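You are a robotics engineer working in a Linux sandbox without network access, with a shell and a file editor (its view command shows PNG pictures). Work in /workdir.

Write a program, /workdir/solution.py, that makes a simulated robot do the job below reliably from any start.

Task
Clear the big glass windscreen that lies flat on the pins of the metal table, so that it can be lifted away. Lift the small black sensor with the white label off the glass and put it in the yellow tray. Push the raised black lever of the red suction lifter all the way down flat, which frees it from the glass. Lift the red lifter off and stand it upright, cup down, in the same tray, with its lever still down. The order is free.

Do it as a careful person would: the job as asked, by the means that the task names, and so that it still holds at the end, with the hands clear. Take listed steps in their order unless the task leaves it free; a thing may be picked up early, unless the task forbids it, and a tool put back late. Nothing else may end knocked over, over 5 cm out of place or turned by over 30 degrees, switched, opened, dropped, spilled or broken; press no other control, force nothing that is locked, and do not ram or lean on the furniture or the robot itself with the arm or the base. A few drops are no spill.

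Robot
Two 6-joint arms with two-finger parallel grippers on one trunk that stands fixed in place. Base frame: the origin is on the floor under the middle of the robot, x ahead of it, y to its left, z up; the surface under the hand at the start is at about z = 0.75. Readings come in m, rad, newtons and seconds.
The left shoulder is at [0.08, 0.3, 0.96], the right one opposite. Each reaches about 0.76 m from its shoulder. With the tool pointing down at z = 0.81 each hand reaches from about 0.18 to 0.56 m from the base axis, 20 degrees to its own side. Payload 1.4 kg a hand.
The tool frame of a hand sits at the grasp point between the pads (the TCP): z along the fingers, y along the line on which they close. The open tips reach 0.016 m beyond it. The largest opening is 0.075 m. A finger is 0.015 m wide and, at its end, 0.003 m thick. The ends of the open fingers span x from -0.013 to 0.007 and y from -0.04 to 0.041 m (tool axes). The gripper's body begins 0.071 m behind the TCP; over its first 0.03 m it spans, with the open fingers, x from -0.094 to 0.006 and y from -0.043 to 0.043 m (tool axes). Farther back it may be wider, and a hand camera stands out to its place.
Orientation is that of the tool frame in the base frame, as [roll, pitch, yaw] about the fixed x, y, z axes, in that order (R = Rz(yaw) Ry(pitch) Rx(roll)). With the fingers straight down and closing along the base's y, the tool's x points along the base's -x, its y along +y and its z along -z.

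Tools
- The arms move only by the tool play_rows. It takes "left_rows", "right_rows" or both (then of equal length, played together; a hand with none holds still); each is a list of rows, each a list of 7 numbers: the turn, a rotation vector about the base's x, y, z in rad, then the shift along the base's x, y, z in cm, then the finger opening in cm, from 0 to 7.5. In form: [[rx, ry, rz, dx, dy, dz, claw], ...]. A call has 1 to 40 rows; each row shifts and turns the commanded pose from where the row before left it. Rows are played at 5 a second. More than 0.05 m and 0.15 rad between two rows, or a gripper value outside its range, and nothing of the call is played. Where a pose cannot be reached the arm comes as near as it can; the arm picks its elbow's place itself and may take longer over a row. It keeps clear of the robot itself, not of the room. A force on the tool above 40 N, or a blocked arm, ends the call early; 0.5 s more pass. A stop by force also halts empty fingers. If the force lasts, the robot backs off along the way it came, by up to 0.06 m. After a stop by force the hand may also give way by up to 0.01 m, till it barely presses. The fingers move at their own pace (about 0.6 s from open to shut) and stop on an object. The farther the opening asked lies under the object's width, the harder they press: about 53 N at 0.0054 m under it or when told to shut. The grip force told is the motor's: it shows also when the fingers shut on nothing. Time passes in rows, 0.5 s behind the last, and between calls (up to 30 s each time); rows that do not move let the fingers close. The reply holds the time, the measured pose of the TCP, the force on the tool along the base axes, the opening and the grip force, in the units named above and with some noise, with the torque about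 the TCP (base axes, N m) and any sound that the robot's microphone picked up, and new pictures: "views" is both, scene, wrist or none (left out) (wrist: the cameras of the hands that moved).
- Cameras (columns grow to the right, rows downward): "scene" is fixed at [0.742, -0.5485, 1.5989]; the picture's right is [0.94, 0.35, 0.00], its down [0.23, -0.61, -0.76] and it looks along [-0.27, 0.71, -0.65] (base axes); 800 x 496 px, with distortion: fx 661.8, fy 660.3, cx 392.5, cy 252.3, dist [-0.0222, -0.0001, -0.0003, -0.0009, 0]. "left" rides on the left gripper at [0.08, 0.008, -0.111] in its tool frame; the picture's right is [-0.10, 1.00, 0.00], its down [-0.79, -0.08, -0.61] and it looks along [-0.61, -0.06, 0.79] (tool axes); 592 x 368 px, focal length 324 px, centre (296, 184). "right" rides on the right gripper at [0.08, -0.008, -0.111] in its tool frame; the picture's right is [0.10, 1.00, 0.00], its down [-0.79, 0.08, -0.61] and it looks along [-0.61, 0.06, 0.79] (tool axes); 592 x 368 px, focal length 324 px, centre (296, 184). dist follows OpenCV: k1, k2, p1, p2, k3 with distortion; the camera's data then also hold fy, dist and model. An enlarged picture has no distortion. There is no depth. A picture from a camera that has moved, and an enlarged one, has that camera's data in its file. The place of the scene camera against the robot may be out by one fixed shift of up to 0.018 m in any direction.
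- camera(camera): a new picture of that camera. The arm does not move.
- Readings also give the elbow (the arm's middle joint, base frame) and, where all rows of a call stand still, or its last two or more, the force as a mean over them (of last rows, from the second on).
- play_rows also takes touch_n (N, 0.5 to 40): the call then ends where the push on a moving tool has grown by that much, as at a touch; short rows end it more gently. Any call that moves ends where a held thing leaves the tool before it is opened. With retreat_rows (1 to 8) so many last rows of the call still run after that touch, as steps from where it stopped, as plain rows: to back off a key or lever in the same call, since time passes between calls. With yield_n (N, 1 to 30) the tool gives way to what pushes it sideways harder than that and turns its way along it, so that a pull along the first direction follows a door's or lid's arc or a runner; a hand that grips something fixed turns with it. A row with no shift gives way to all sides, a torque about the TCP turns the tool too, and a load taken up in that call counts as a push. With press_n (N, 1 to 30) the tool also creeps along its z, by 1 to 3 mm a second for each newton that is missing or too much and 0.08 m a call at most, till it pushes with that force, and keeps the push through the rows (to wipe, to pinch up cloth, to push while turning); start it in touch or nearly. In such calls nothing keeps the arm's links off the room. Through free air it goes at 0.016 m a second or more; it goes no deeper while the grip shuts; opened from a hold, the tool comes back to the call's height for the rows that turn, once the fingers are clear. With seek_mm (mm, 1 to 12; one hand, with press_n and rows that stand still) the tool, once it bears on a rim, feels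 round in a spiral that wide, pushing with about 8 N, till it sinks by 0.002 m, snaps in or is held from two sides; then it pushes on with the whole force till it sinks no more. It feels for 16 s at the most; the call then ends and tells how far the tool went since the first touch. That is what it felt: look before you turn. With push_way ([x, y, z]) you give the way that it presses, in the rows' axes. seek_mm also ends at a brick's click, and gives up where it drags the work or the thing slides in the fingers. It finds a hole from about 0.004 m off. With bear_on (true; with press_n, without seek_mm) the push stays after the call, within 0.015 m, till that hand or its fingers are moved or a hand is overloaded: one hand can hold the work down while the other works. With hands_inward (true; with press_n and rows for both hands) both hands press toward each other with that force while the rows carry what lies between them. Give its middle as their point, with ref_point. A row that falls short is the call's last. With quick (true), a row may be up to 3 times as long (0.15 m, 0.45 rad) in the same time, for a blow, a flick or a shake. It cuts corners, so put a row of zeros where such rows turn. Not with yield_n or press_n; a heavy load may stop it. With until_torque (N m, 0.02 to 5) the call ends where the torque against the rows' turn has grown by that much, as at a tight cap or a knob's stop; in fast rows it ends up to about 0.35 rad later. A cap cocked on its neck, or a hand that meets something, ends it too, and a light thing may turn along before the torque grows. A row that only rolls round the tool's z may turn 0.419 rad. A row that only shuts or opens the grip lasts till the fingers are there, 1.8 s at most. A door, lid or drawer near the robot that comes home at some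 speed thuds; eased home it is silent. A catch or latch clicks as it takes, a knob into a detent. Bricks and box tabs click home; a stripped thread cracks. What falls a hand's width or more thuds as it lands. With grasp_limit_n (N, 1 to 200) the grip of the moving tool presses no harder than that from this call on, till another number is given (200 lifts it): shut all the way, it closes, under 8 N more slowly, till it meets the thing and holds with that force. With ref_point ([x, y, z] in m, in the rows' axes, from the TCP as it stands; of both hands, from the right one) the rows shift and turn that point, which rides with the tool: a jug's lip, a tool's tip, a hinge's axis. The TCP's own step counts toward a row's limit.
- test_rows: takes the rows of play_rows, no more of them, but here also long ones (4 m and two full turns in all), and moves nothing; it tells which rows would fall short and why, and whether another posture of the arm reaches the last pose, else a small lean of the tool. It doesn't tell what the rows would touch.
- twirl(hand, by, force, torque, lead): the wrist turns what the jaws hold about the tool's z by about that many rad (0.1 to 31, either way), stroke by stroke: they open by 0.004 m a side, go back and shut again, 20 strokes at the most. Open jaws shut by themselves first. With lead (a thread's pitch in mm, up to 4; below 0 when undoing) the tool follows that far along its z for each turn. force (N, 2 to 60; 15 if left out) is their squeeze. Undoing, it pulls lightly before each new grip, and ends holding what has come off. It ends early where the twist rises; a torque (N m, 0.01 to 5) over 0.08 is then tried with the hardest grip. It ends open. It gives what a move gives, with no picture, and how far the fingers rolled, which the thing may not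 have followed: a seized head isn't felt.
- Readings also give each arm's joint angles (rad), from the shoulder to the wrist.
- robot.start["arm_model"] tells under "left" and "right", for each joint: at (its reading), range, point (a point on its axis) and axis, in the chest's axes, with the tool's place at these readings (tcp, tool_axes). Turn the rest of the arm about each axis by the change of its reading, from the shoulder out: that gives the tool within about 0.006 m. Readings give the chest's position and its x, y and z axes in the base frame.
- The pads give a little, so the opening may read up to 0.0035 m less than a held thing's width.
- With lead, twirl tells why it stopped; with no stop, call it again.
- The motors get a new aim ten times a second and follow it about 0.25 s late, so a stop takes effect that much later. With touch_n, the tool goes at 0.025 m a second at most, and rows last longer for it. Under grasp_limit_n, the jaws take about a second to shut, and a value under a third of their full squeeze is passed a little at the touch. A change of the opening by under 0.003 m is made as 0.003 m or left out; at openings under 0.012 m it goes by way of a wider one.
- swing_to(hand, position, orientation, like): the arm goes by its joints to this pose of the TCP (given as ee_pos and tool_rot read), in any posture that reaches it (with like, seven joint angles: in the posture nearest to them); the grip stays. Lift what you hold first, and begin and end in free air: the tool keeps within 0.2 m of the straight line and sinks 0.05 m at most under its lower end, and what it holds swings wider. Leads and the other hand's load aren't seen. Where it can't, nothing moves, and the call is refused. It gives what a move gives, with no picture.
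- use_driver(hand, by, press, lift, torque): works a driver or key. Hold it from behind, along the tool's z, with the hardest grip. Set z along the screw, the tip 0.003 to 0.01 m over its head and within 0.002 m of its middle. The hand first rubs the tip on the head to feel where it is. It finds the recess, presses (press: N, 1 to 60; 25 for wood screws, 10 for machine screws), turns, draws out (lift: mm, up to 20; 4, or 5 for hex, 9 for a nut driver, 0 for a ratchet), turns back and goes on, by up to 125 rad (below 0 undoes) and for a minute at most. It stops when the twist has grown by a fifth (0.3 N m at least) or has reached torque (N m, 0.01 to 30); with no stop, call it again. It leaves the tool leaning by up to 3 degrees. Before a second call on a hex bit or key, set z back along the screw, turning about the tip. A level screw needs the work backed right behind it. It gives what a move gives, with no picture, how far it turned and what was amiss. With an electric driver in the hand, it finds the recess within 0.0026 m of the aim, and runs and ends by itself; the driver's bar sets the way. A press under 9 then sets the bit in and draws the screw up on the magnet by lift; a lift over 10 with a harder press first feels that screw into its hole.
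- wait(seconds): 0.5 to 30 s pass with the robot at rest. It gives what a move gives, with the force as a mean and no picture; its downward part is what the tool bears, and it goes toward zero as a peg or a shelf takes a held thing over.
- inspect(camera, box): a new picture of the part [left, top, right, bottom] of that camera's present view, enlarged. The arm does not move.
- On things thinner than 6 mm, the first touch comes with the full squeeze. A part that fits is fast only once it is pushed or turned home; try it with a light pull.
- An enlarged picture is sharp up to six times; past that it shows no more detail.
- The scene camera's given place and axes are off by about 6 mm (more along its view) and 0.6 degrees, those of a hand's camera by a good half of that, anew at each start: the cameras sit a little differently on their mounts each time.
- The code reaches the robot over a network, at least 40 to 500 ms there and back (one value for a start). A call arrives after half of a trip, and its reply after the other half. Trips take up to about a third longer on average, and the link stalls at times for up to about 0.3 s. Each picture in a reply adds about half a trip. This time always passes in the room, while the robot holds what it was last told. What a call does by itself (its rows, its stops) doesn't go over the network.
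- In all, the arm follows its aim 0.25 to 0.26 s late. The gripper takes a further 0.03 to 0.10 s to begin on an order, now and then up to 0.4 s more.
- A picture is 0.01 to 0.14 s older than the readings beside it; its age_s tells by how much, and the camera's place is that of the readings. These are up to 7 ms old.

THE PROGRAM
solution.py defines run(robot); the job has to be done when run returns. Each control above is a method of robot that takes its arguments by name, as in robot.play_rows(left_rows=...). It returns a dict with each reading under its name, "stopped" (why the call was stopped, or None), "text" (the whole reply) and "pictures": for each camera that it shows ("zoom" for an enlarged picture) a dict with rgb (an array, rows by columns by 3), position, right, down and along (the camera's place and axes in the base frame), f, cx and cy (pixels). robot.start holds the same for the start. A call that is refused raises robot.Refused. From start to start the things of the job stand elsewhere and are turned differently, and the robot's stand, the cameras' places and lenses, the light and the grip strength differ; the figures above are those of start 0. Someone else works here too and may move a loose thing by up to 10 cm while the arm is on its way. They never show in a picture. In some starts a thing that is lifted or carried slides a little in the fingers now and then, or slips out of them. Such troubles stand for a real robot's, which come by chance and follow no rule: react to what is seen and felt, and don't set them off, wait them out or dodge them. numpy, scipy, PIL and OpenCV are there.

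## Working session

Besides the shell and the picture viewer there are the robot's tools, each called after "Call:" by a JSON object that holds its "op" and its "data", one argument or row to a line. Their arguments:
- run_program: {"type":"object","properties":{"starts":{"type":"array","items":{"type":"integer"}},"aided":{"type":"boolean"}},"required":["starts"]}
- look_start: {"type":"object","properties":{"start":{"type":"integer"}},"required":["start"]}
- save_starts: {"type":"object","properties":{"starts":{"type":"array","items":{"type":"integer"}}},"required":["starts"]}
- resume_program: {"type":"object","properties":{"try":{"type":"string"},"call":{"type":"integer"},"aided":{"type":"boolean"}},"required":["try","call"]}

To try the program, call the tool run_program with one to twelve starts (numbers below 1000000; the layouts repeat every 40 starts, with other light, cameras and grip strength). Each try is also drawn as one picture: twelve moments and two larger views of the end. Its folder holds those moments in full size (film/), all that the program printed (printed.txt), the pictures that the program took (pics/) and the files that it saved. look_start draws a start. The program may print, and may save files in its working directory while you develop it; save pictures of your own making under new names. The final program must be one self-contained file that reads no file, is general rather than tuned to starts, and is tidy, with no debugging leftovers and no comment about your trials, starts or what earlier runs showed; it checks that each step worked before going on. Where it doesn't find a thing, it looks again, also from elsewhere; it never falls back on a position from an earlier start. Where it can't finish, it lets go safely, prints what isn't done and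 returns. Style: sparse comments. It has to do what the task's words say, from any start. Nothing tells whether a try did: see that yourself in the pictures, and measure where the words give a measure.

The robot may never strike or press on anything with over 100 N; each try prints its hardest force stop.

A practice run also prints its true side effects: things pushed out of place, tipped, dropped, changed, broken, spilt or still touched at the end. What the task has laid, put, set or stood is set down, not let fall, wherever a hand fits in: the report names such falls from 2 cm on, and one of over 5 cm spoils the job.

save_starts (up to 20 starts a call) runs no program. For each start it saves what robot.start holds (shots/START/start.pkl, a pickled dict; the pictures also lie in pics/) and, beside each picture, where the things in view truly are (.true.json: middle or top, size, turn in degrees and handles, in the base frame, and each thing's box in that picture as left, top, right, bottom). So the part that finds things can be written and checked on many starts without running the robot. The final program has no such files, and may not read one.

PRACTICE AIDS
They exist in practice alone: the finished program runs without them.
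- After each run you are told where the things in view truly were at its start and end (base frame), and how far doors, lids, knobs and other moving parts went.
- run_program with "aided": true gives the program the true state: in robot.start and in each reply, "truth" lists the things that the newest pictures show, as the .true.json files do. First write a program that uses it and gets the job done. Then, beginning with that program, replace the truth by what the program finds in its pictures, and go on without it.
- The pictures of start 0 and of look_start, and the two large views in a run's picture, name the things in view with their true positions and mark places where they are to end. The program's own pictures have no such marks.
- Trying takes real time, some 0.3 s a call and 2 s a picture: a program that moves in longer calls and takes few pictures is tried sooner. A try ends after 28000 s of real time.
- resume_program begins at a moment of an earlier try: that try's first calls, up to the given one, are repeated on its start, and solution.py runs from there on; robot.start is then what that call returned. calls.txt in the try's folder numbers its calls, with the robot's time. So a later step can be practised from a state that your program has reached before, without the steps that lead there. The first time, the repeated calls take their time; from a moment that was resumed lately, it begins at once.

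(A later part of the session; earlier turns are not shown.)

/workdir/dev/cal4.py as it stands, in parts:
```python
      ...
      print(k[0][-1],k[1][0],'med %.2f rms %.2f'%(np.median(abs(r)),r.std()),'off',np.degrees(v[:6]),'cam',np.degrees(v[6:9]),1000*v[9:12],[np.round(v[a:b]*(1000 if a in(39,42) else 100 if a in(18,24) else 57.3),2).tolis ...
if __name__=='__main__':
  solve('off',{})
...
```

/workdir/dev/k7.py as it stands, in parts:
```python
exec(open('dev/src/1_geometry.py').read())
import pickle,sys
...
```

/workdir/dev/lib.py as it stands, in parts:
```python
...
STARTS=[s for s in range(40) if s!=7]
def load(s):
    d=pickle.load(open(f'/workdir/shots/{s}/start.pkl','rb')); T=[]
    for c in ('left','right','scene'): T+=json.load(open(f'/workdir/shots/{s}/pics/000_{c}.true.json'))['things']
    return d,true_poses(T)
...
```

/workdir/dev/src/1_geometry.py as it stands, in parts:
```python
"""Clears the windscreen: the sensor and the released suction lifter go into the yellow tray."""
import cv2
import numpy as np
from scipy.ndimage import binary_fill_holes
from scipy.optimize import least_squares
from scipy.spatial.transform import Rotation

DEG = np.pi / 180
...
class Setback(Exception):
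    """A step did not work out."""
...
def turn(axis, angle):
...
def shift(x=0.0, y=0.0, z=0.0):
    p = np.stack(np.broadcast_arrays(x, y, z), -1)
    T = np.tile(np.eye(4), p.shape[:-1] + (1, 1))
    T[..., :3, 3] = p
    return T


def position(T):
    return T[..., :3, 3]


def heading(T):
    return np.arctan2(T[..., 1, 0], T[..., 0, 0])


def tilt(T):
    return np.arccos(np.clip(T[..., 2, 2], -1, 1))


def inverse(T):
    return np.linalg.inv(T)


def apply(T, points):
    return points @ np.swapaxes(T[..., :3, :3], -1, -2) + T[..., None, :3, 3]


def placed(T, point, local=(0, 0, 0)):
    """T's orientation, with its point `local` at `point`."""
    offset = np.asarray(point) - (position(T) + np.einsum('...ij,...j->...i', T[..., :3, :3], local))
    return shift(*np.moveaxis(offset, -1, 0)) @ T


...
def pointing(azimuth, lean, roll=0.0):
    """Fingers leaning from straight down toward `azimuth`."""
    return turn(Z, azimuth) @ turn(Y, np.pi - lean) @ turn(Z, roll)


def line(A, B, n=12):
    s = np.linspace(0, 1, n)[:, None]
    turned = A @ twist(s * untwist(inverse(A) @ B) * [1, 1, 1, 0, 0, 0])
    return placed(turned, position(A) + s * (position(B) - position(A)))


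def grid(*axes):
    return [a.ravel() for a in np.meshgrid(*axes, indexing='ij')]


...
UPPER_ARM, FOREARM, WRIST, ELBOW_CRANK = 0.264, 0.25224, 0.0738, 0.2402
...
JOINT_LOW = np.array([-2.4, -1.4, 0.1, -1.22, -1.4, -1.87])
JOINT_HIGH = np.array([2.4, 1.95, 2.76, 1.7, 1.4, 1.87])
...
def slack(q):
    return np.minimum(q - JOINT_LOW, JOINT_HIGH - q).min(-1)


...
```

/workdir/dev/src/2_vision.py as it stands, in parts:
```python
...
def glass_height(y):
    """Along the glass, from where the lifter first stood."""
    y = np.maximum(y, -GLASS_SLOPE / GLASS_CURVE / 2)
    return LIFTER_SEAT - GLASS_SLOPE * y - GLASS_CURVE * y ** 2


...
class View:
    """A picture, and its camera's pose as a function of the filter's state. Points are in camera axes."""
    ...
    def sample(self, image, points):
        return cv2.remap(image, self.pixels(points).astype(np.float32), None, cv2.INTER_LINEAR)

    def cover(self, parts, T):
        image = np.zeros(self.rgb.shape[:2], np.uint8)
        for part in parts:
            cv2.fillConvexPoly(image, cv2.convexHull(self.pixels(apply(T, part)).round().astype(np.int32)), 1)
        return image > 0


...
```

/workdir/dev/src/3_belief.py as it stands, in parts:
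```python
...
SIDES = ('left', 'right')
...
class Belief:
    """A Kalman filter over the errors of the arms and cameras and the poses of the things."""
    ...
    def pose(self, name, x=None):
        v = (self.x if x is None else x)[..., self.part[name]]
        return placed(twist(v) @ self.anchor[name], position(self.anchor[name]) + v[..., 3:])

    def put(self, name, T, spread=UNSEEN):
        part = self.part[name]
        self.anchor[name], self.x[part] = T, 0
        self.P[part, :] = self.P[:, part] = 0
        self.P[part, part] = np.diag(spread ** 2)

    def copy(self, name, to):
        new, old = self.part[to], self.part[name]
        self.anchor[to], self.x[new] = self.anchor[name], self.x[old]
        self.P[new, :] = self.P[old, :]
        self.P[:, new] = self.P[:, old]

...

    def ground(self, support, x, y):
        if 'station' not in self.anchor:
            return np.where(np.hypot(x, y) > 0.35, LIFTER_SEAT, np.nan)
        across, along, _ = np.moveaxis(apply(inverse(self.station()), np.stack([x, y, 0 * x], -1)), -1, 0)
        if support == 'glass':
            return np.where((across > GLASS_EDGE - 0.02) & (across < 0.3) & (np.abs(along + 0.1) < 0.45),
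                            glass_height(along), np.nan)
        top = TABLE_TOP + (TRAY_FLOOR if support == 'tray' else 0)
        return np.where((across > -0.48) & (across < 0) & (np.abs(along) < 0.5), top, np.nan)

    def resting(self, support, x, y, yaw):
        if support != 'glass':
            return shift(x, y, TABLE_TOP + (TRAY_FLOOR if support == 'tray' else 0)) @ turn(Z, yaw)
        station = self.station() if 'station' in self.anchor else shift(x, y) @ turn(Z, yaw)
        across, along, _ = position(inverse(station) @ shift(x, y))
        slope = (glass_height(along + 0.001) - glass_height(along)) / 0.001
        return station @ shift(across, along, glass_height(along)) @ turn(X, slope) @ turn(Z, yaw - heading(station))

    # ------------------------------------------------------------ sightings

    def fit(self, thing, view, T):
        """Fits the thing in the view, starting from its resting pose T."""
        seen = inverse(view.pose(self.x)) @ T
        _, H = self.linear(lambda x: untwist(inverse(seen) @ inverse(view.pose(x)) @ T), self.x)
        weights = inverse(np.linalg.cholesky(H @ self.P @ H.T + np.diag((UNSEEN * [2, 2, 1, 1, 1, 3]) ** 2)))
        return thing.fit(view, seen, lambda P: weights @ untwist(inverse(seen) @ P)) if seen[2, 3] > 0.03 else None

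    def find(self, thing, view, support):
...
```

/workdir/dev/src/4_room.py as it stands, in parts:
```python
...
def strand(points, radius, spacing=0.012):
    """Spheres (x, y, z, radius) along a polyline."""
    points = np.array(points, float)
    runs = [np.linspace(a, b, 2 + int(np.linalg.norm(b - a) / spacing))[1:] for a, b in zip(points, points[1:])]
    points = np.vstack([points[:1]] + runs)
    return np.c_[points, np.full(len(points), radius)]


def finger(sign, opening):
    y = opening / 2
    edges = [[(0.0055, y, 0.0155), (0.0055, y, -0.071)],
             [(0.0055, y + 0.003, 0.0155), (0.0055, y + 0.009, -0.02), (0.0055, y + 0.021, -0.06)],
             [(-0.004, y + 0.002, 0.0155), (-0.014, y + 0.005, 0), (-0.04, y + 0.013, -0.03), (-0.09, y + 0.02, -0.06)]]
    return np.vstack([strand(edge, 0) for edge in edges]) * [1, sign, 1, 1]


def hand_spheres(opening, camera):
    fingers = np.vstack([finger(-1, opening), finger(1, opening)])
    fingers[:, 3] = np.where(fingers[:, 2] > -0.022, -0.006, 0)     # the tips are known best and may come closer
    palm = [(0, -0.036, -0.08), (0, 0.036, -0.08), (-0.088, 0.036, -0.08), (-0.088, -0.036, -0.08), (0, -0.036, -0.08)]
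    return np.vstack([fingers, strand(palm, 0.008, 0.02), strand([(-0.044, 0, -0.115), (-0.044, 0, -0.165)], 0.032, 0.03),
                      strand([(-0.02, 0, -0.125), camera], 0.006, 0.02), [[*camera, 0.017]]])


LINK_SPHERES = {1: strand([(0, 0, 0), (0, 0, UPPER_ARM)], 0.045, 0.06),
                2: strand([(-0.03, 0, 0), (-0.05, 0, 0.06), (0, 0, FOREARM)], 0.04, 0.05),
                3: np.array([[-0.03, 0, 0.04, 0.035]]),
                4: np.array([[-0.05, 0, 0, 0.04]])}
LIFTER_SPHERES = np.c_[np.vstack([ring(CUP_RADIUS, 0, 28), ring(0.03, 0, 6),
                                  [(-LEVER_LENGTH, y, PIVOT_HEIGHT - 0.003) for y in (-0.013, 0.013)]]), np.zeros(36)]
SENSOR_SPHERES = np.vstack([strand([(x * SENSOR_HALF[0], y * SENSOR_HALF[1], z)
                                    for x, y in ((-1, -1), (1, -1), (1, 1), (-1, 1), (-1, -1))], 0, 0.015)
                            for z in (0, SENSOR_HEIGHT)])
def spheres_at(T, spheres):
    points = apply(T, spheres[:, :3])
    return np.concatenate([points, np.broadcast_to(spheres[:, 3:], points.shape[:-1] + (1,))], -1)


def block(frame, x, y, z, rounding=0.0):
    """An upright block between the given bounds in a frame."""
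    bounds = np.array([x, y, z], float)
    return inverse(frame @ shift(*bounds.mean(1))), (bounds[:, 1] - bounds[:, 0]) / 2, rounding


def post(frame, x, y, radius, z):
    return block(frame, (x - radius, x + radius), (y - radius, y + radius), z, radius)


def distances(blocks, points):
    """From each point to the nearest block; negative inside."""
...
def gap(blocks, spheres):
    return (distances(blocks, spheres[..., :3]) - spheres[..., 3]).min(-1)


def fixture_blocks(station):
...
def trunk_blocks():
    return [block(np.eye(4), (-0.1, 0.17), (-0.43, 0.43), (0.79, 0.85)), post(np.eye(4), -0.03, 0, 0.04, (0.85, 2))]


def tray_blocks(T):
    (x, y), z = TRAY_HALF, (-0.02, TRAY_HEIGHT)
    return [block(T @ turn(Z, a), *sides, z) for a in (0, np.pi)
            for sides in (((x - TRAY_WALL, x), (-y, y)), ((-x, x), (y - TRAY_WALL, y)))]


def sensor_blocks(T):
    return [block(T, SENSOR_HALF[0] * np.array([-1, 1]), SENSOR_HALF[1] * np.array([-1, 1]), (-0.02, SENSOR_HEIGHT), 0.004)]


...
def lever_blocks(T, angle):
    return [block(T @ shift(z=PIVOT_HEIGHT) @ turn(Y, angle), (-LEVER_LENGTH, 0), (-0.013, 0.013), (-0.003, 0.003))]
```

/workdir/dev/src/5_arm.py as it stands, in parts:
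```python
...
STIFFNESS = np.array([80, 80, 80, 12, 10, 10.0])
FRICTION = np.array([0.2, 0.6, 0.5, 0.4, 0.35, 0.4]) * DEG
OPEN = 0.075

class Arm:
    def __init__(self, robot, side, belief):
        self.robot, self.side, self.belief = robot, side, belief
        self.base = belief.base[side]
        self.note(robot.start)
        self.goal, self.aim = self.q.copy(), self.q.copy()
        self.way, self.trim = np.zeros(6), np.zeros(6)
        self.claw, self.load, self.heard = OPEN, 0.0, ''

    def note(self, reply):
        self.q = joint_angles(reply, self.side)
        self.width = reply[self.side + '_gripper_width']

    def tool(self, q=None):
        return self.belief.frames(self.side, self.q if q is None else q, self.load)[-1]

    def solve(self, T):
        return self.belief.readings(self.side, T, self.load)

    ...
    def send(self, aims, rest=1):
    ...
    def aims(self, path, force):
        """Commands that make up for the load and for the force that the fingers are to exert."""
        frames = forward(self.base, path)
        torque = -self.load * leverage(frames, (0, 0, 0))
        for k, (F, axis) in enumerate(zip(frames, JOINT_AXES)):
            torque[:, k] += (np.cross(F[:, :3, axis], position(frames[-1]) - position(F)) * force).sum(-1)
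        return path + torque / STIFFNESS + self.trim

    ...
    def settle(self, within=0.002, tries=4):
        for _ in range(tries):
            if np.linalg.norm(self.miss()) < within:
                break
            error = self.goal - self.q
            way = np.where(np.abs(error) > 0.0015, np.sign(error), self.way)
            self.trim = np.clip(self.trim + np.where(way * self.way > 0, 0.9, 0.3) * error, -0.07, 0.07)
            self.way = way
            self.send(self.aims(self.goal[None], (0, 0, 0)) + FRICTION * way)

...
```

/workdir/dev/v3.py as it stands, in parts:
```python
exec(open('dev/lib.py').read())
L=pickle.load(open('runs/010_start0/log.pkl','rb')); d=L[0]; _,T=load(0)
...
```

```bash
cd /workdir; cp -r dev/src dev/src_v0
python3 - <<'EOF'
import re
p='dev/src/4_room.py'; s=open(p).read()
a=s.index('def hand_spheres'); b=s.index('LINK_SPHERES')
s=s[:a]+'''def hand_spheres(opening, camera):
    housing = position(camera @ shift(z=-0.013))
    palm = [(0, -0.036, -0.08), (0, 0.036, -0.08), (-0.088, 0.036, -0.08), (-0.088, -0.036, -0.08), (0, -0.036, -0.08)]
    return np.vstack([finger(-1, opening), finger(1, opening), strand(palm, 0.008, 0.025),
                      strand([(-0.044, 0, -0.115), (-0.044, 0, -0.165)], 0.032, 0.03),
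                      strand([(-0.02, 0, -0.125), housing], 0.006, 0.02), [[*housing, 0.016]]])


'''+s[b:]
s=s.replace("np.vstack([strand(edge, 0) for edge in edges])","np.vstack([strand(edge, 0, 0.016) for edge in edges])")
s=s.replace("3: np.array([[-0.03, 0, 0.04, 0.035]])","3: np.array([[-0.03, 0, 0.04, 0.04]])")
s=s.replace('''def tray_blocks(T):''','''def arm_blocks(frames):
    return [post(frames[1], 0, 0, 0.05, (-0.12, UPPER_ARM + 0.04)), post(frames[2], -0.02, 0, 0.07, (0, FOREARM + 0.06)),
            block(frames[-1], (-0.13, 0.1), (-0.06, 0.06), (-0.25, 0.016))]


def tray_blocks(T):''')
open(p,'w').write(s)

p='dev/src/1_geometry.py'; s=open(p).read()
s=s.replace("import cv2\n","from collections import namedtuple\n\nimport cv2\n").replace("from scipy.spatial.transform","from scipy.sparse.csgraph import dijkstra\nfrom scipy.spatial.transform")
s=s.replace('''def line(A, B''','''def raised(T, height):
    return shift(z=height) @ T


def line(A, B''')
open(p,'w').write(s)
EOF
cat > dev/src/6_plans.py <<'EOF'


# ---------------------------------------------------------------- plans

TIP, PINCH, BAR_GRIP = np.array([-0.002, 0, 0.015]), np.array([-0.002, 0, 0.009]), np.array([-0.003, 0, -0.002])
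BAR_CLAW, LIFTER_WEIGHT, LEVER_PRESS = 0.048, 3.0, 0.056
LEVER_ARC = np.array([52, 42, 30, 15, 0]) * DEG
CUP_CORNERS = np.transpose(grid((-0.026, 0.026), (-0.006, 0.006)))
CARGO = dict(sensor=SENSOR_SPHERES, lifter=LIFTER_SPHERES)

Plan = namedtuple('Plan', 'cost arm stages hold', defaults=[np.inf, None, None, None])


def cheapest(plans):
    return min(plans, key=lambda plan: plan.cost, default=Plan())


def strain(value, least, ample):
    """0 for an ample value, 1 for the least that will do, prohibitive below that."""
    return np.where(value < least, np.inf, (np.maximum(ample - value, 0) / (ample - least)) ** 2)


def bearing(origin, target):
    way = position(target) - position(origin)
    return np.arctan2(way[..., Y], way[..., X])


def tipped(hold, half, angle):
    """Tips a thing over its far bottom edge, so that the hand that holds it leans less."""
    away = turn(Z, heading(hold @ turn(Y, -np.pi / 2)))
    return away @ shift(x=half) @ turn(Y, angle) @ shift(x=-half) @ inverse(away)


class Planner:
    """Finds tool poses and ways that are in reach and clear. A hold is the tool's pose in a thing's frame."""

    def __init__(self, belief, arms):
        self.belief, self.arms = belief, arms
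        self.lever = LEVER_RAISED
        self.random = np.random.default_rng(0)

    def obstacles(self, ignore=()):
        belief, ignore = self.belief, [*ignore, *(arm.held for arm in self.arms)]
        if 'station' not in belief.anchor:
            return [block(np.eye(4), (0.2, 2), (-2, 2), (0, 1.0))]
        blocks = fixture_blocks(belief.station())
        for name, shape in dict(tray=tray_blocks, sensor=sensor_blocks, lifter=lifter_blocks).items():
            if name in belief.anchor and name not in ignore:
                blocks += shape(belief.pose(name))
        if 'lifter' not in ignore and 'lever' not in ignore:
            blocks += lever_blocks(belief.pose('lifter'), self.lever)
        return blocks

    def clearance(self, arm, q, claw, cargo=None, ignore=(), working=False):
        """The arm's least gap. At work, the fingertips and the cargo (name, hold) may come closer than the rest."""
        frames = self.belief.frames(arm.side, q, arm.load)
        spheres = hand_spheres(claw, self.belief.camera(arm.side))
        ends, body = (spheres_at(frames[-1], spheres[near]) for near in (spheres[:, Z] > -0.025, spheres[:, Z] <= -0.025))
        if cargo:
            ends = np.concatenate([ends, spheres_at(raised(frames[-1], 0.007 * working) @ inverse(cargo[1]),
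                                                    CARGO[cargo[0]])], -2)
        links = np.concatenate([spheres_at(frames[k], spheres) for k, spheres in LINK_SPHERES.items()], -2)
        room = self.obstacles([*ignore, cargo and cargo[0]])
        other = next(arm_blocks(self.belief.frames(a.side, a.q if not working else PARKED[a.side]))
                     for a in self.arms if a is not arm)
        robot = other + trunk_blocks() + [post(arm.base, 0, 0, 0.055, (-0.12, 0.05))]
        return np.min([gap(room + robot, ends) * (3 if working else 1), gap(room + robot, body), gap(room + other, links)], 0)

    def choose(self, arm, stages, cost, claw, elbow=0.3, **options):
        """The cheapest of the candidates, and its number; stages[k][i] is the k-th tool pose of candidate i."""
        stages, usable = np.array(stages), np.flatnonzero(np.isfinite(cost))
        q = arm.solve(stages[:, usable])
        cost = cost[usable] + strain(slack(q).min(0), 0.03, 0.25) + strain(q[..., 2].min(0), elbow, elbow + 0.5)
        order, best, number = np.argsort(cost), Plan(), None
        for first in range(0, min(len(order), 1200), 40):
            batch = order[first:first + 40]
            if cost[batch[0]] >= best.cost:
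                break
            gaps = self.clearance(arm, q[:, batch], claw, working=True, **options).min(0)
            total = cost[batch] + strain(gaps, 0.008, 0.025)
            if total.min() < best.cost:
                number = usable[batch[total.argmin()]]
                best = Plan(total.min(), arm, stages[:, number])
        return best, number

    # ------------------------------------------------------------ ways and views

    def upright(self, arm, q):
        if arm.held != 'lifter':
            return np.full(q.shape[:-1], True)
        return tilt(arm.tool(q) @ inverse(arm.hold)) < 28 * DEG

    def route(self, arm, goal, margin):
        """Joint angles that lead to the goal: the shortest clear chain through random raised poses."""
        ends, n = np.array([arm.goal, goal]), 150
        end_gaps = self.clearance(arm, ends, arm.width, arm.cargo())

        def clear(q):
            away = np.linalg.norm(position(arm.tool(q))[:, None] - position(arm.tool(ends)), axis=-1)
            needed = np.minimum(margin, (end_gaps - 0.003 + 0.2 * away).min(1))
            return (self.clearance(arm, q, arm.width, arm.cargo()) > needed) & self.upright(arm, q)

        T = arm.tool(ends[0] + np.clip(self.random.uniform(-0.5, 1.5, (n, 1)), 0, 1) * (ends[1] - ends[0]))
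        inward = (position(arm.base) - position(T)) * [1, 1, 0] * self.random.uniform(0, 0.6, (n, 1))
        offset = (inward + self.random.uniform([-0.07, -0.07, 0], [0.07, 0.07, 0.4], (n, 3))) * self.random.random((n, 1))
        vias = arm.solve(shift(*offset.T) @ T)
        vias = np.clip(vias[vias[:, 2] > 0], JOINT_LOW + 0.05, JOINT_HIGH - 0.05)
        nodes = np.vstack([ends, vias[clear(vias)]])
        crowding = 0.05 + 4 * np.maximum(0, margin + 0.03 - self.clearance(arm, nodes, arm.width, arm.cargo()))
        lengths = np.linalg.norm((nodes[:, None] - nodes) * [0.5, 0.5, 0.3, 0.2, 0.2, 0.1], axis=-1) + crowding + crowding[:, None]
        checked = set()
        for _ in range(400):
            onward, chain = dijkstra(lengths, indices=1, return_predecessors=True)[1], [0]
            while onward[chain[-1]] >= 0:
                chain.append(onward[chain[-1]])
            if chain[-1] != 1:
                break
            legs = {(i, j): np.linspace(nodes[i], nodes[j], 3 + int(np.abs(nodes[i] - nodes[j]).sum() / 0.08))
                    for i, j in zip(chain, chain[1:])}
            blocked = [leg for leg in legs if leg not in checked and not clear(legs[leg]).all()]
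            checked.update(legs)
            if not blocked:
                return np.vstack(list(legs.values()))
            for i, j in blocked:
                lengths[i, j] = lengths[j, i] = np.inf
        raise Setback(f'the {arm.side} arm finds no clear way')

    def showing(self, arm, q, marks):
        """The share of the marks that the hand's camera shows, clear of the picture's rim, the fingers and the cargo."""
        parts = [finger(sign, arm.width)[:, :3] for sign in (-1, 1)]
        parts += [apply(inverse(arm.hold), part) for part in dict(sensor=[SENSOR_SPHERES[:, :3]], lifter=LIFTER_RED).get(arm.held, [])]
        camera = self.belief.camera(arm.side)
        free = np.pad(~arm.lens.cover(parts, inverse(camera))[1:-1, 1:-1], 1)
        free = np.minimum(cv2.distanceTransform(free.astype(np.uint8), cv2.DIST_L2, 3) / 20, 1)
        return arm.lens.sample(free, apply(inverse(arm.tool(q) @ camera), marks)).mean(1)

    def viewpoint(self, arm, marks, name, near, margin):
        """Joint angles, not far from `near`, at which the hand's camera has a close and steep view of the marks."""
        spread = np.array([0.3, 0.45, 0.55, 0.7, 0.5, 0.9])
        q = near + self.random.normal(size=(20000, 6)) * spread * self.random.uniform(0.3, 1.5, (20000, 1))
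        q = q[(slack(q) > 0.08) & (q[:, 2] > (0.6 if arm.held else 0.4))]
        q = q[self.upright(arm, q)]
        eyes = position(arm.tool(q) @ self.belief.camera(arm.side))
        distance = np.linalg.norm(eyes - marks.mean(0), axis=1)
        cost = (3 * strain(self.showing(arm, q, marks), 0.4, 1) + strain((eyes[:, Z] - marks[:, Z].mean()) / distance, 0.35, 0.8)
                + 4 * distance + 0.2 * np.linalg.norm((q - near) / spread, axis=1))
        best = np.argsort(cost)[:600]
        best = best[self.clearance(arm, q[best], arm.width, arm.cargo()) > margin][:60]
        rays = marks + np.linspace(0.05, 0.95, 40)[:, None, None, None] * (eyes[best, None] - marks)
        hidden = (distances(self.obstacles([name]), rays) < 0.004).any(0).mean(1)
        cost = cost[best] + 4 * hidden
        if not np.isfinite(cost).any():
            raise Setback(f'the {arm.side} arm finds no view of the {name}')
        return q[best[cost.argmin()]]

    # ------------------------------------------------------------ the sensor

    def sensor_grasp(self, arm, S):
        """Stages: before the sensor, round it, lifted."""
        face, skew, lean, inset = grid(np.arange(4), np.array([-20, -13, -6, 0, 6, 13, 20]) * DEG,
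                                       np.arange(0, 71, 5) * DEG, (0, 0.005, 0.01))
        length, width = SENSOR_HALF[face % 2], SENSOR_HALF[1 - face % 2]
        facing = turn(Z, face * np.pi / 2)
        hold = placed(pointing(0, lean), np.c_[-inset, 0 * lean, 0.0105 + 0.004 * np.sin(lean)], PINCH)
        G = S @ facing @ turn(Z, skew) @ hold
        cost = (strain(length - inset - width * np.tan(np.abs(skew)), 0.007, 0.023) + strain(-np.abs(skew), -25 * DEG, 0)
                + 2 * strain(-lean, -72 * DEG, -30 * DEG))
        plan, i = self.choose(arm, [raised(G, 0.03) @ shift(z=-0.02), G, raised(G, 0.04)], cost, OPEN)
        return plan if i is None else plan._replace(hold=facing[i] @ hold[i])

    def sensor_drag(self, arm, S):
        """Draws the sensor nearer with a fingertip on its top. Stages: over it, on it, half way, there, off it."""
        belief, station, homeward = self.belief, self.belief.station(), bearing(S, arm.base)
        way, length = grid(homeward + np.array([-40, -20, 0, 20, 40]) * DEG, (0.04, 0.08, 0.12, 0.16))
        paths = position(S) + np.linspace(0, 1, 8)[:, None, None] * (length * [np.cos(way), np.sin(way), 0 * way]).T
        free = apply(inverse(station), paths[-1])[:, X] > GLASS_EDGE + 0.045
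        if belief.support('lifter') == 'glass':
            free &= np.linalg.norm((paths - position(belief.pose('lifter')))[-4:, :, :2], axis=-1).min(0) > 0.115
        ends = [belief.resting('glass', x, y, heading(S)) for x, y, _ in paths[-1, free]]
        later = np.array([self.sensor_grasp(arm, E).cost for E in ends]) + 3 * length[free]
        lean, roll, swerve, inset = grid(np.arange(30, 75, 4) * DEG, np.array([-100, -80, -60, 60, 80, 100]) * DEG,
                                         np.arange(-36, 37, 9) * DEG, (0, 0.006, 0.012))
        T = pointing(homeward + np.pi + swerve, lean, roll)
        top = inset[:, None] * [np.cos(homeward), np.sin(homeward), 0] + [0, 0, SENSOR_HEIGHT + 0.002]
        plans = []
        for k in np.argsort(later)[:4]:
            start, end = (placed(T, position(P @ shift(z=SENSOR_HEIGHT)) + top - [0, 0, SENSOR_HEIGHT], TIP) for P in (S, ends[k]))
            stages = [raised(start, 0.02), start, (start + end) / 2, end, raised(end, 0.035)]
            cost = later[k] + strain(-inset, -0.018, 0) + strain(-lean, -80 * DEG, -45 * DEG)
            plans.append(self.choose(arm, stages, cost, 0, ignore=['sensor'])[0])
        return cheapest(plans)

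    def sensor_spots(self, arm, hold, cup_costs):
        """Stages: over the tray, set down in a corner, drawn back. Leaves room for the cup at one of CUP_CORNERS."""
        tray = self.belief.pose('tray') @ shift(z=TRAY_FLOOR)
        gaps = (0.006, 0.01, 0.015, 0.022, 0.035)
        sx, sy, gx, gy, quarter, askew, tip = grid((-1, 1), (-1, 1), gaps[:4], gaps, np.arange(4) * np.pi / 2,
                                                   np.array([-25, -12, 0, 12, 25]) * DEG, np.array([0, 12, 22, 32]) * DEG)
        turned = turn(Z, quarter + askew)
        reach = TRAY_HALF - TRAY_WALL - np.abs(turned[:, :2, :2]) @ SENSOR_HALF
        S = shift(sx * (reach[:, X] - gx), sy * (reach[:, Y] - gy)) @ turned
        cups = CUP_CORNERS if self.belief.support('lifter') != 'tray' else position(inverse(tray) @ self.belief.pose('lifter'))[None, :2]
        room = distances(sensor_blocks(np.eye(4)), apply(inverse(S), np.c_[cups, np.zeros(len(cups))])) - CUP_RADIUS
        cost = ((cup_costs + 2 * strain(room, 0.003, 0.018)).min(1) + strain(np.minimum(gx, gy), 0.004, 0.012)
                + strain(-tip, -35 * DEG, 0))
        return self.setting(arm, 'sensor', hold, tray @ S, tip, cost)

    def setting(self, arm, name, hold, rests, tip, cost):
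        if name == 'sensor':
            across = np.abs(hold[:2, Y])
            half, claw, elbow = SENSOR_HALF @ across[::-1], 2 * SENSOR_HALF @ across + 0.011, 0.3
        else:
            half, claw, elbow = CUP_RADIUS, BAR_CLAW, 0.55
        T = rests @ tipped(hold, half, tip) @ hold
        clear = raised(T, 0.05) if name == 'sensor' else T @ shift(z=-0.045)
        plan, i = self.choose(arm, [raised(T, 0.055), T, clear], cost, claw, elbow, cargo=(name, hold))
        return plan._replace(hold=claw)

    # ------------------------------------------------------------ the lifter

    def lever_push(self, arm):
        """Stages: over the lever, along its arc, drawn back."""
        swerve, lean, roll = grid(np.arange(-40, 41, 8) * DEG, np.arange(41, 66, 4) * DEG, np.array([-90, -70, 70, 90]) * DEG)
        arc = position(shift(z=PIVOT_HEIGHT) @ turn(Y, LEVER_ARC) @ shift(-LEVER_PRESS, 0, 0.003))
        points = [(-0.032, 0, 0.108), *arc, (-0.08, 0, 0.09)]
        stages = [self.belief.pose('lifter') @ placed(pointing(swerve, lean, roll), point, TIP) for point in points]
        cost = strain(-np.abs(swerve), -45 * DEG, -10 * DEG) + strain(-np.abs(lean - 53 * DEG), -20 * DEG, 0)
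        return self.choose(arm, stages, cost, 0, ignore=['lever'])[0]

    def bar_grasps(self, arm):
        """One for each lean and roll. Stages: before the bar, round it, lifted."""
        skew, plans = np.arange(-30, 31, 6) * DEG, []
        for lean, roll in zip(*grid(np.array([0, 15, 30, 40, 48, 55, 62, 70]) * DEG, (-np.pi / 2, np.pi / 2))):
            hold = placed(pointing(0, lean, roll) @ turn(Y, skew), (0, 0, BAR_HEIGHT), BAR_GRIP)
            G = self.belief.pose('lifter') @ hold
            plan, i = self.choose(arm, [G @ shift(z=-0.05), G, raised(G, 0.045)], strain(-np.abs(skew), -35 * DEG, 0), BAR_CLAW, 0.5)
            plans += [] if i is None else [plan._replace(hold=hold[i])]
        return plans

    def lifter_spots(self, arm, hold, places=None):
        """Stages: over the tray, stood in it, drawn back."""
        belief, tray = self.belief, self.belief.pose('tray') @ shift(z=TRAY_FLOOR)
        if places is None and belief.support('sensor') != 'tray':
            places = CUP_CORNERS
        elif places is None:
            places = np.transpose(grid(np.arange(-11, 12) * 0.003, np.arange(-4, 5) * 0.003))
        room = (TRAY_HALF - TRAY_WALL - np.abs(places)).min(1)
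        if belief.support('sensor') == 'tray':
            room = np.minimum(room, distances(sensor_blocks(belief.pose('sensor')), apply(tray, np.c_[places, 0 * room])))
        k, yaw, tip = grid(np.argsort(-room)[:24], np.arange(0, 360, 8) * DEG, np.array([0, 8, 16]) * DEG)
        cost = 4 * strain(room[k] - CUP_RADIUS, 0.003, 0.017) + 1.5 * strain(-tip, -18 * DEG, 0)
        return self.setting(arm, 'lifter', hold, tray @ shift(*places[k].T) @ turn(Z, yaw), tip, cost)
EOF
python3 - <<'EOF'
p='/workdir/dev/src/5_arm.py'; s=open(p).read()
s=s.replace("FRICTION = np.array([0.2, 0.6, 0.5, 0.4, 0.35, 0.4]) * DEG\nOPEN = 0.075","FRICTION = np.array([0.22, 0.6, 0.35, 0.38, 0.2, 0.28]) * DEG\nOPEN = 0.075\nPARKED = dict(left=np.array([0.9, -0.5, 1.9, 0.45, 0, 0]), right=np.array([-0.9, -0.5, 1.9, 0.45, 0, 0]))")
s=s.replace("""        self.claw, self.load, self.heard = OPEN, 0.0, ''
""","""        self.claw, self.load, self.heard = OPEN, 0.0, ''
        self.held, self.hold = None, None
        self.lens = View(robot.start['pictures'][side], None)

    def cargo(self):
        return self.held and (self.held, self.hold)
""")
s=s.replace("self.send(self.aims(self.goal[None], (0, 0, 0)) + FRICTION * way)","self.send(np.linspace(self.aim, self.aims(self.goal[None], (0, 0, 0))[0] + FRICTION * way, 4)[1:])")
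open(p,'w').write(s)

p='/workdir/dev/src/3_belief.py'; s=open(p).read()
a=s.index("    def ground(self"); b=s.index("    # ------------------------------------------------------------ sightings")
s=s[:a]+'''    def ground(self, support, x, y):
        if 'station' not in self.anchor:
            return np.where(np.hypot(x, y) > 0.35, LIFTER_SEAT, np.nan)
        across, along, _ = np.moveaxis(apply(inverse(self.station()), np.stack([x, y, 0 * x], -1)), -1, 0)
        if support == 'glass':
            return np.where((across > GLASS_EDGE - 0.02) & (across < 0.3) & (np.abs(along + 0.1) < 0.45),
                            glass_height(along), np.nan)
        return np.where((across > -0.48) & (across < 0) & (np.abs(along) < 0.5), TABLE_TOP, np.nan)

    def over_tray(self, T):
        return 'tray' in self.anchor and (np.abs(position(inverse(self.pose('tray')) @ T)[:2]) < TRAY_HALF - 0.02).all()

    def support(self, name):
        if name not in self.anchor:
            return None
        T = self.pose(name)
        return 'glass' if T[Z, 3] > 0.88 else 'tray' if name != 'tray' and self.over_tray(T) else 'table'

    def resting(self, support, x, y, yaw):
        if support != 'glass':
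            return shift(x, y, TABLE_TOP + (TRAY_FLOOR if support == 'tray' else 0)) @ turn(Z, yaw)
        station = self.station() if 'station' in self.anchor else shift(x, y) @ turn(Z, yaw)
        across, along, _ = position(inverse(station) @ shift(x, y))
        slope = (glass_height(along + 0.001) - glass_height(along)) / 0.001
        return station @ shift(across, along, glass_height(along)) @ turn(X, slope) @ turn(Z, yaw - heading(station))

'''+s[b:]
open(p,'w').write(s)
EOF
sed -i 's/\[1-4\]\*/[1-6]*/' dev/lib.py
cat > dev/p1.py <<'EOF'
exec(open('dev/lib.py').read())
class Fake:
    def __init__(s,d): s.start=d
def setup(s):
    d,T=load(s); b=Belief(d); b.x[:9]=0; b.x[15:24]=0
    for n in T: b.put(n,T[n])
    b.copy('lifter','station')
    arms=[Arm(Fake(d),side,b) for side in SIDES]
    for a in arms: a.q=a.goal=PARKED[a.side]
    return b,arms,Planner(b,arms)
def lean(T): return np.degrees(np.arccos(-T[2,2]))
if __name__=='__main__':
  for s in (map(int,sys.argv[1:]) if sys.argv[1:] else STARTS):
    b,arms,P=setup(s); t0=time.time(); o=f'{s:2d}'
    S=b.pose('sensor')
    for a in arms:
        g=P.sensor_grasp(a,S); o+=f' | {a.side[0]} g {g.cost:4.1f}'+(f' l{lean(g.stages[1]):2.0f}' if g.arm else '    ')
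        dr=P.sensor_drag(a,S) if g.cost>1.5 else Plan(); o+=f' d {dr.cost:4.1f}'+(f' {100*np.linalg.norm(position(dr.stages[1])-position(dr.stages[3])):2.0f}cm' if dr.arm else '     ')
        hold=g.hold if g.arm else placed(pointing(0,45*DEG),[0,0,0.013],PINCH)
        p=P.sensor_spots(a,hold,np.zeros(4)); o+=f' p {p.cost:4.1f}'+(f' l{lean(p.stages[1]):2.0f}' if p.arm else '    ')
    t1=time.time()
    lv=cheapest([P.lever_push(a) for a in arms]); o+=f' | lever {lv.cost:4.1f}'
    P.lever=0
    gs=[g for a in arms for g in P.bar_grasps(a)]
    ps=[P.lifter_spots(g.arm,g.hold) for g in gs]
    k=np.argmin([g.cost+p.cost for g,p in zip(gs,ps)])
    o+=f' bar n{len(gs)} {gs[k].arm.side[0]} {gs[k].cost:4.1f} l{lean(gs[k].stages[1]):2.0f} p {ps[k].cost:4.1f}'+(f' l{lean(ps[k].stages[1]):2.0f}' if ps[k].arm else '    ')
    print(o,'%.0f+%.0fs'%(t1-t0,time.time()-t1),flush=True)
EOF
export OMP_NUM_THREADS=1; (python3 dev/p1.py $(seq 0 6) $(seq 8 19) > /tmp/p1a.txt 2>&1 &) ; timeout 550 python3 dev/p1.py $(seq 20 39) > /tmp/p1b.txt 2>&1; sleep 5; cat /tmp/p1a.txt /tmp/p1b.txt
```

```text
 0 | l g  inf     d  inf      p  1.3 l23 | r g  inf     d  inf      p  1.3 l23 | lever  0.1 bar n2 l  1.1 l71 p  0.7 l70 1+0s
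 1 | l g  2.0 l66 d  1.7  4cm p  1.6 l43 | r g  2.5 l71 d  1.3  4cm p  2.5 l38 | lever  0.0 bar n9 l  0.5 l71 p  0.7 l70 1+0s
 2 | l g  inf     d  4.6 16cm p  1.4 l33 | r g  inf     d  1.4 12cm p  1.4 l33 | lever  0.0 bar n11 l  0.5 l71 p  1.0 l70 2+0s
 3 | l g  inf     d  inf      p  1.6 l33 | r g  1.0 l46 d  inf      p  1.4 l33 | lever  0.0 bar n5 r  0.5 l70 p  1.0 l62 0+0s
 4 | l g  inf     d  inf      p  1.3 l23 | r g  0.8 l30 d  inf      p  1.2 l30 | lever  0.0 bar n9 r  0.4 l40 p  0.7 l40 0+0s
 5 | l g  inf     d  4.1 12cm p  1.4 l23 | r g  inf     d  1.5 16cm p  1.3 l23 | lever  0.0 bar n9 l  0.5 l71 p  0.9 l70 1+0s
 6 | l g  inf     d  inf      p  1.4 l33 | r g  inf     d  1.6 16cm p  inf     | lever  0.0 bar n9 l  0.5 l71 p  1.0 l62 2+0s
 8 | l g  2.1 l67 d  2.1  4cm p  1.8 l43 | r g  2.5 l72 d  inf      p  1.8 l38 | lever  0.0 bar n4 l  0.5 l71 p  1.0 l62 1+0s
 9 | l g  inf     d  3.8  8cm p  1.3 l23 | r g  2.3 l60 d  1.2  8cm p  2.3 l38 | lever  0.0 bar n9 l  0.5 l71 p  0.7 l70 2+0s
10 | l g  inf     d  inf      p  1.3 l23 | r g  inf     d  2.8 16cm p  1.3 l23 | lever  0.0 bar n4 l  0.6 l72 p  0.8 l70 1+0s
11 | l g  inf     d  3.1  8cm p  1.4 l33 | r g  1.3 l55 d  inf      p  3.0 l43 | lever  0.0 bar n9 l  0.5 l71 p  1.0 l62 1+0s
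12 | l g  inf     d  3.4  8cm p  1.3 l23 | r g  inf     d  2.1  8cm p  1.3 l23 | lever  0.0 bar n4 l  0.5 l71 p  1.0 l62 1+0s
13 | l g  inf     d  2.7 16cm p  1.3 l23 | r g  inf     d  inf      p  inf     | lever  0.0 bar n10 l  0.7 l44 p  0.7 l41 2+0s
14 | l g  inf     d  inf      p  1.3 l23 | r g  inf     d  2.3 16cm p  1.3 l23 | lever  0.0 bar n9 l  0.5 l71 p  0.9 l70 2+0s
15 | l g  inf     d  5.7 12cm p  1.3 l23 | r g  inf     d  2.0 12cm p  3.5 l33 | lever  0.0 bar n4 l  0.5 l71 p  1.0 l70 1+0s
20 | l g  inf     d  inf      p  1.3 l23 | r g  inf     d  1.4 12cm p  1.3 l23 | lever  0.0 bar n7 r  0.7 l70 p  0.7 l70 1+0s
21 | l g  inf     d  inf      p  1.3 l23 | r g  2.1 l59 d  inf      p  1.6 l38 | lever  0.1 bar n2 l  1.1 l71 p  0.7 l70 0+0s
22 | l g  inf     d  inf      p  1.3 l23 | r g  1.3 l50 d  inf      p  1.4 l28 | lever  0.0 bar n4 l  0.6 l72 p  0.7 l70 0+0s
23 | l g  inf     d  inf      p  1.4 l33 | r g  inf     d  1.4 12cm p  1.4 l33 | lever  0.0 bar n9 l  0.5 l71 p  0.7 l70 2+0s
24 | l g  inf     d  inf      p  1.4 l23 | r g  1.1 l36 d  inf      p  1.6 l18 | lever  0.0 bar n10 r  0.5 l70 p  1.0 l62 0+0s
25 | l g  inf     d  inf      p  1.3 l23 | r g  1.3 l50 d  inf      p  1.6 l28 | lever  0.0 bar n4 l  0.5 l71 p  0.7 l70 0+0s
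26 | l g  inf     d  4.5 12cm p  1.4 l33 | r g  inf     d  1.7 12cm p  1.4 l33 | lever  0.0 bar n9 l  0.5 l71 p  0.8 l70 2+0s
27 | l g  inf     d  inf      p  1.4 l33 | r g  inf     d  inf      p  1.3 l23 | lever  0.0 bar n4 l  0.5 l71 p  0.8 l70 1+0s
28 | l g  2.8 l71 d  2.2  8cm p  1.6 l48 | r g  2.8 l70 d  2.3  8cm p  2.5 l38 | lever  0.0 bar n4 l  0.5 l71 p  0.8 l70 1+0s
29 | l g  inf     d  6.0  8cm p  1.3 l23 | r g  1.3 l54 d  inf      p  2.1 l33 | lever  0.0 bar n7 r  0.7 l70 p  0.7 l70 1+0s
30 | l g  inf     d  4.1  4cm p  1.4 l33 | r g  2.8 l71 d  1.6  4cm p  1.9 l38 | lever  0.0 bar n4 l  0.6 l72 p  0.9 l70 1+0s
31 | l g  inf     d  4.3 12cm p  1.3 l23 | r g  inf     d  1.4 12cm p  1.3 l23 | lever  0.0 bar n11 l  0.5 l71 p  1.2 l62 2+1s
32 | l g  2.9 l71 d  2.5  8cm p  1.6 l48 | r g  1.4 l56 d  inf      p  1.5 l43 | lever  0.0 bar n9 l  0.5 l71 p  1.0 l62 1+0s
33 | l g  3.5 l66 d  1.8  8cm p  1.6 l43 | r g  3.4 l71 d  1.7 16cm p  1.6 l48 | lever  0.0 bar n9 l  0.5 l71 p  0.7 l70 1+0s
34 | l g  inf     d  inf      p  1.4 l33 | r g  inf     d  inf      p  1.4 l33 | lever  0.0 bar n4 l  0.5 l71 p  0.7 l70 1+0s
Traceback (most recent call last):
  File "/workdir/dev/p1.py", line 26, in <module>
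    k=np.argmin([g.cost+p.cost for g,p in zip(gs,ps)])
ValueError: attempt to get argmin of an empty sequence
```

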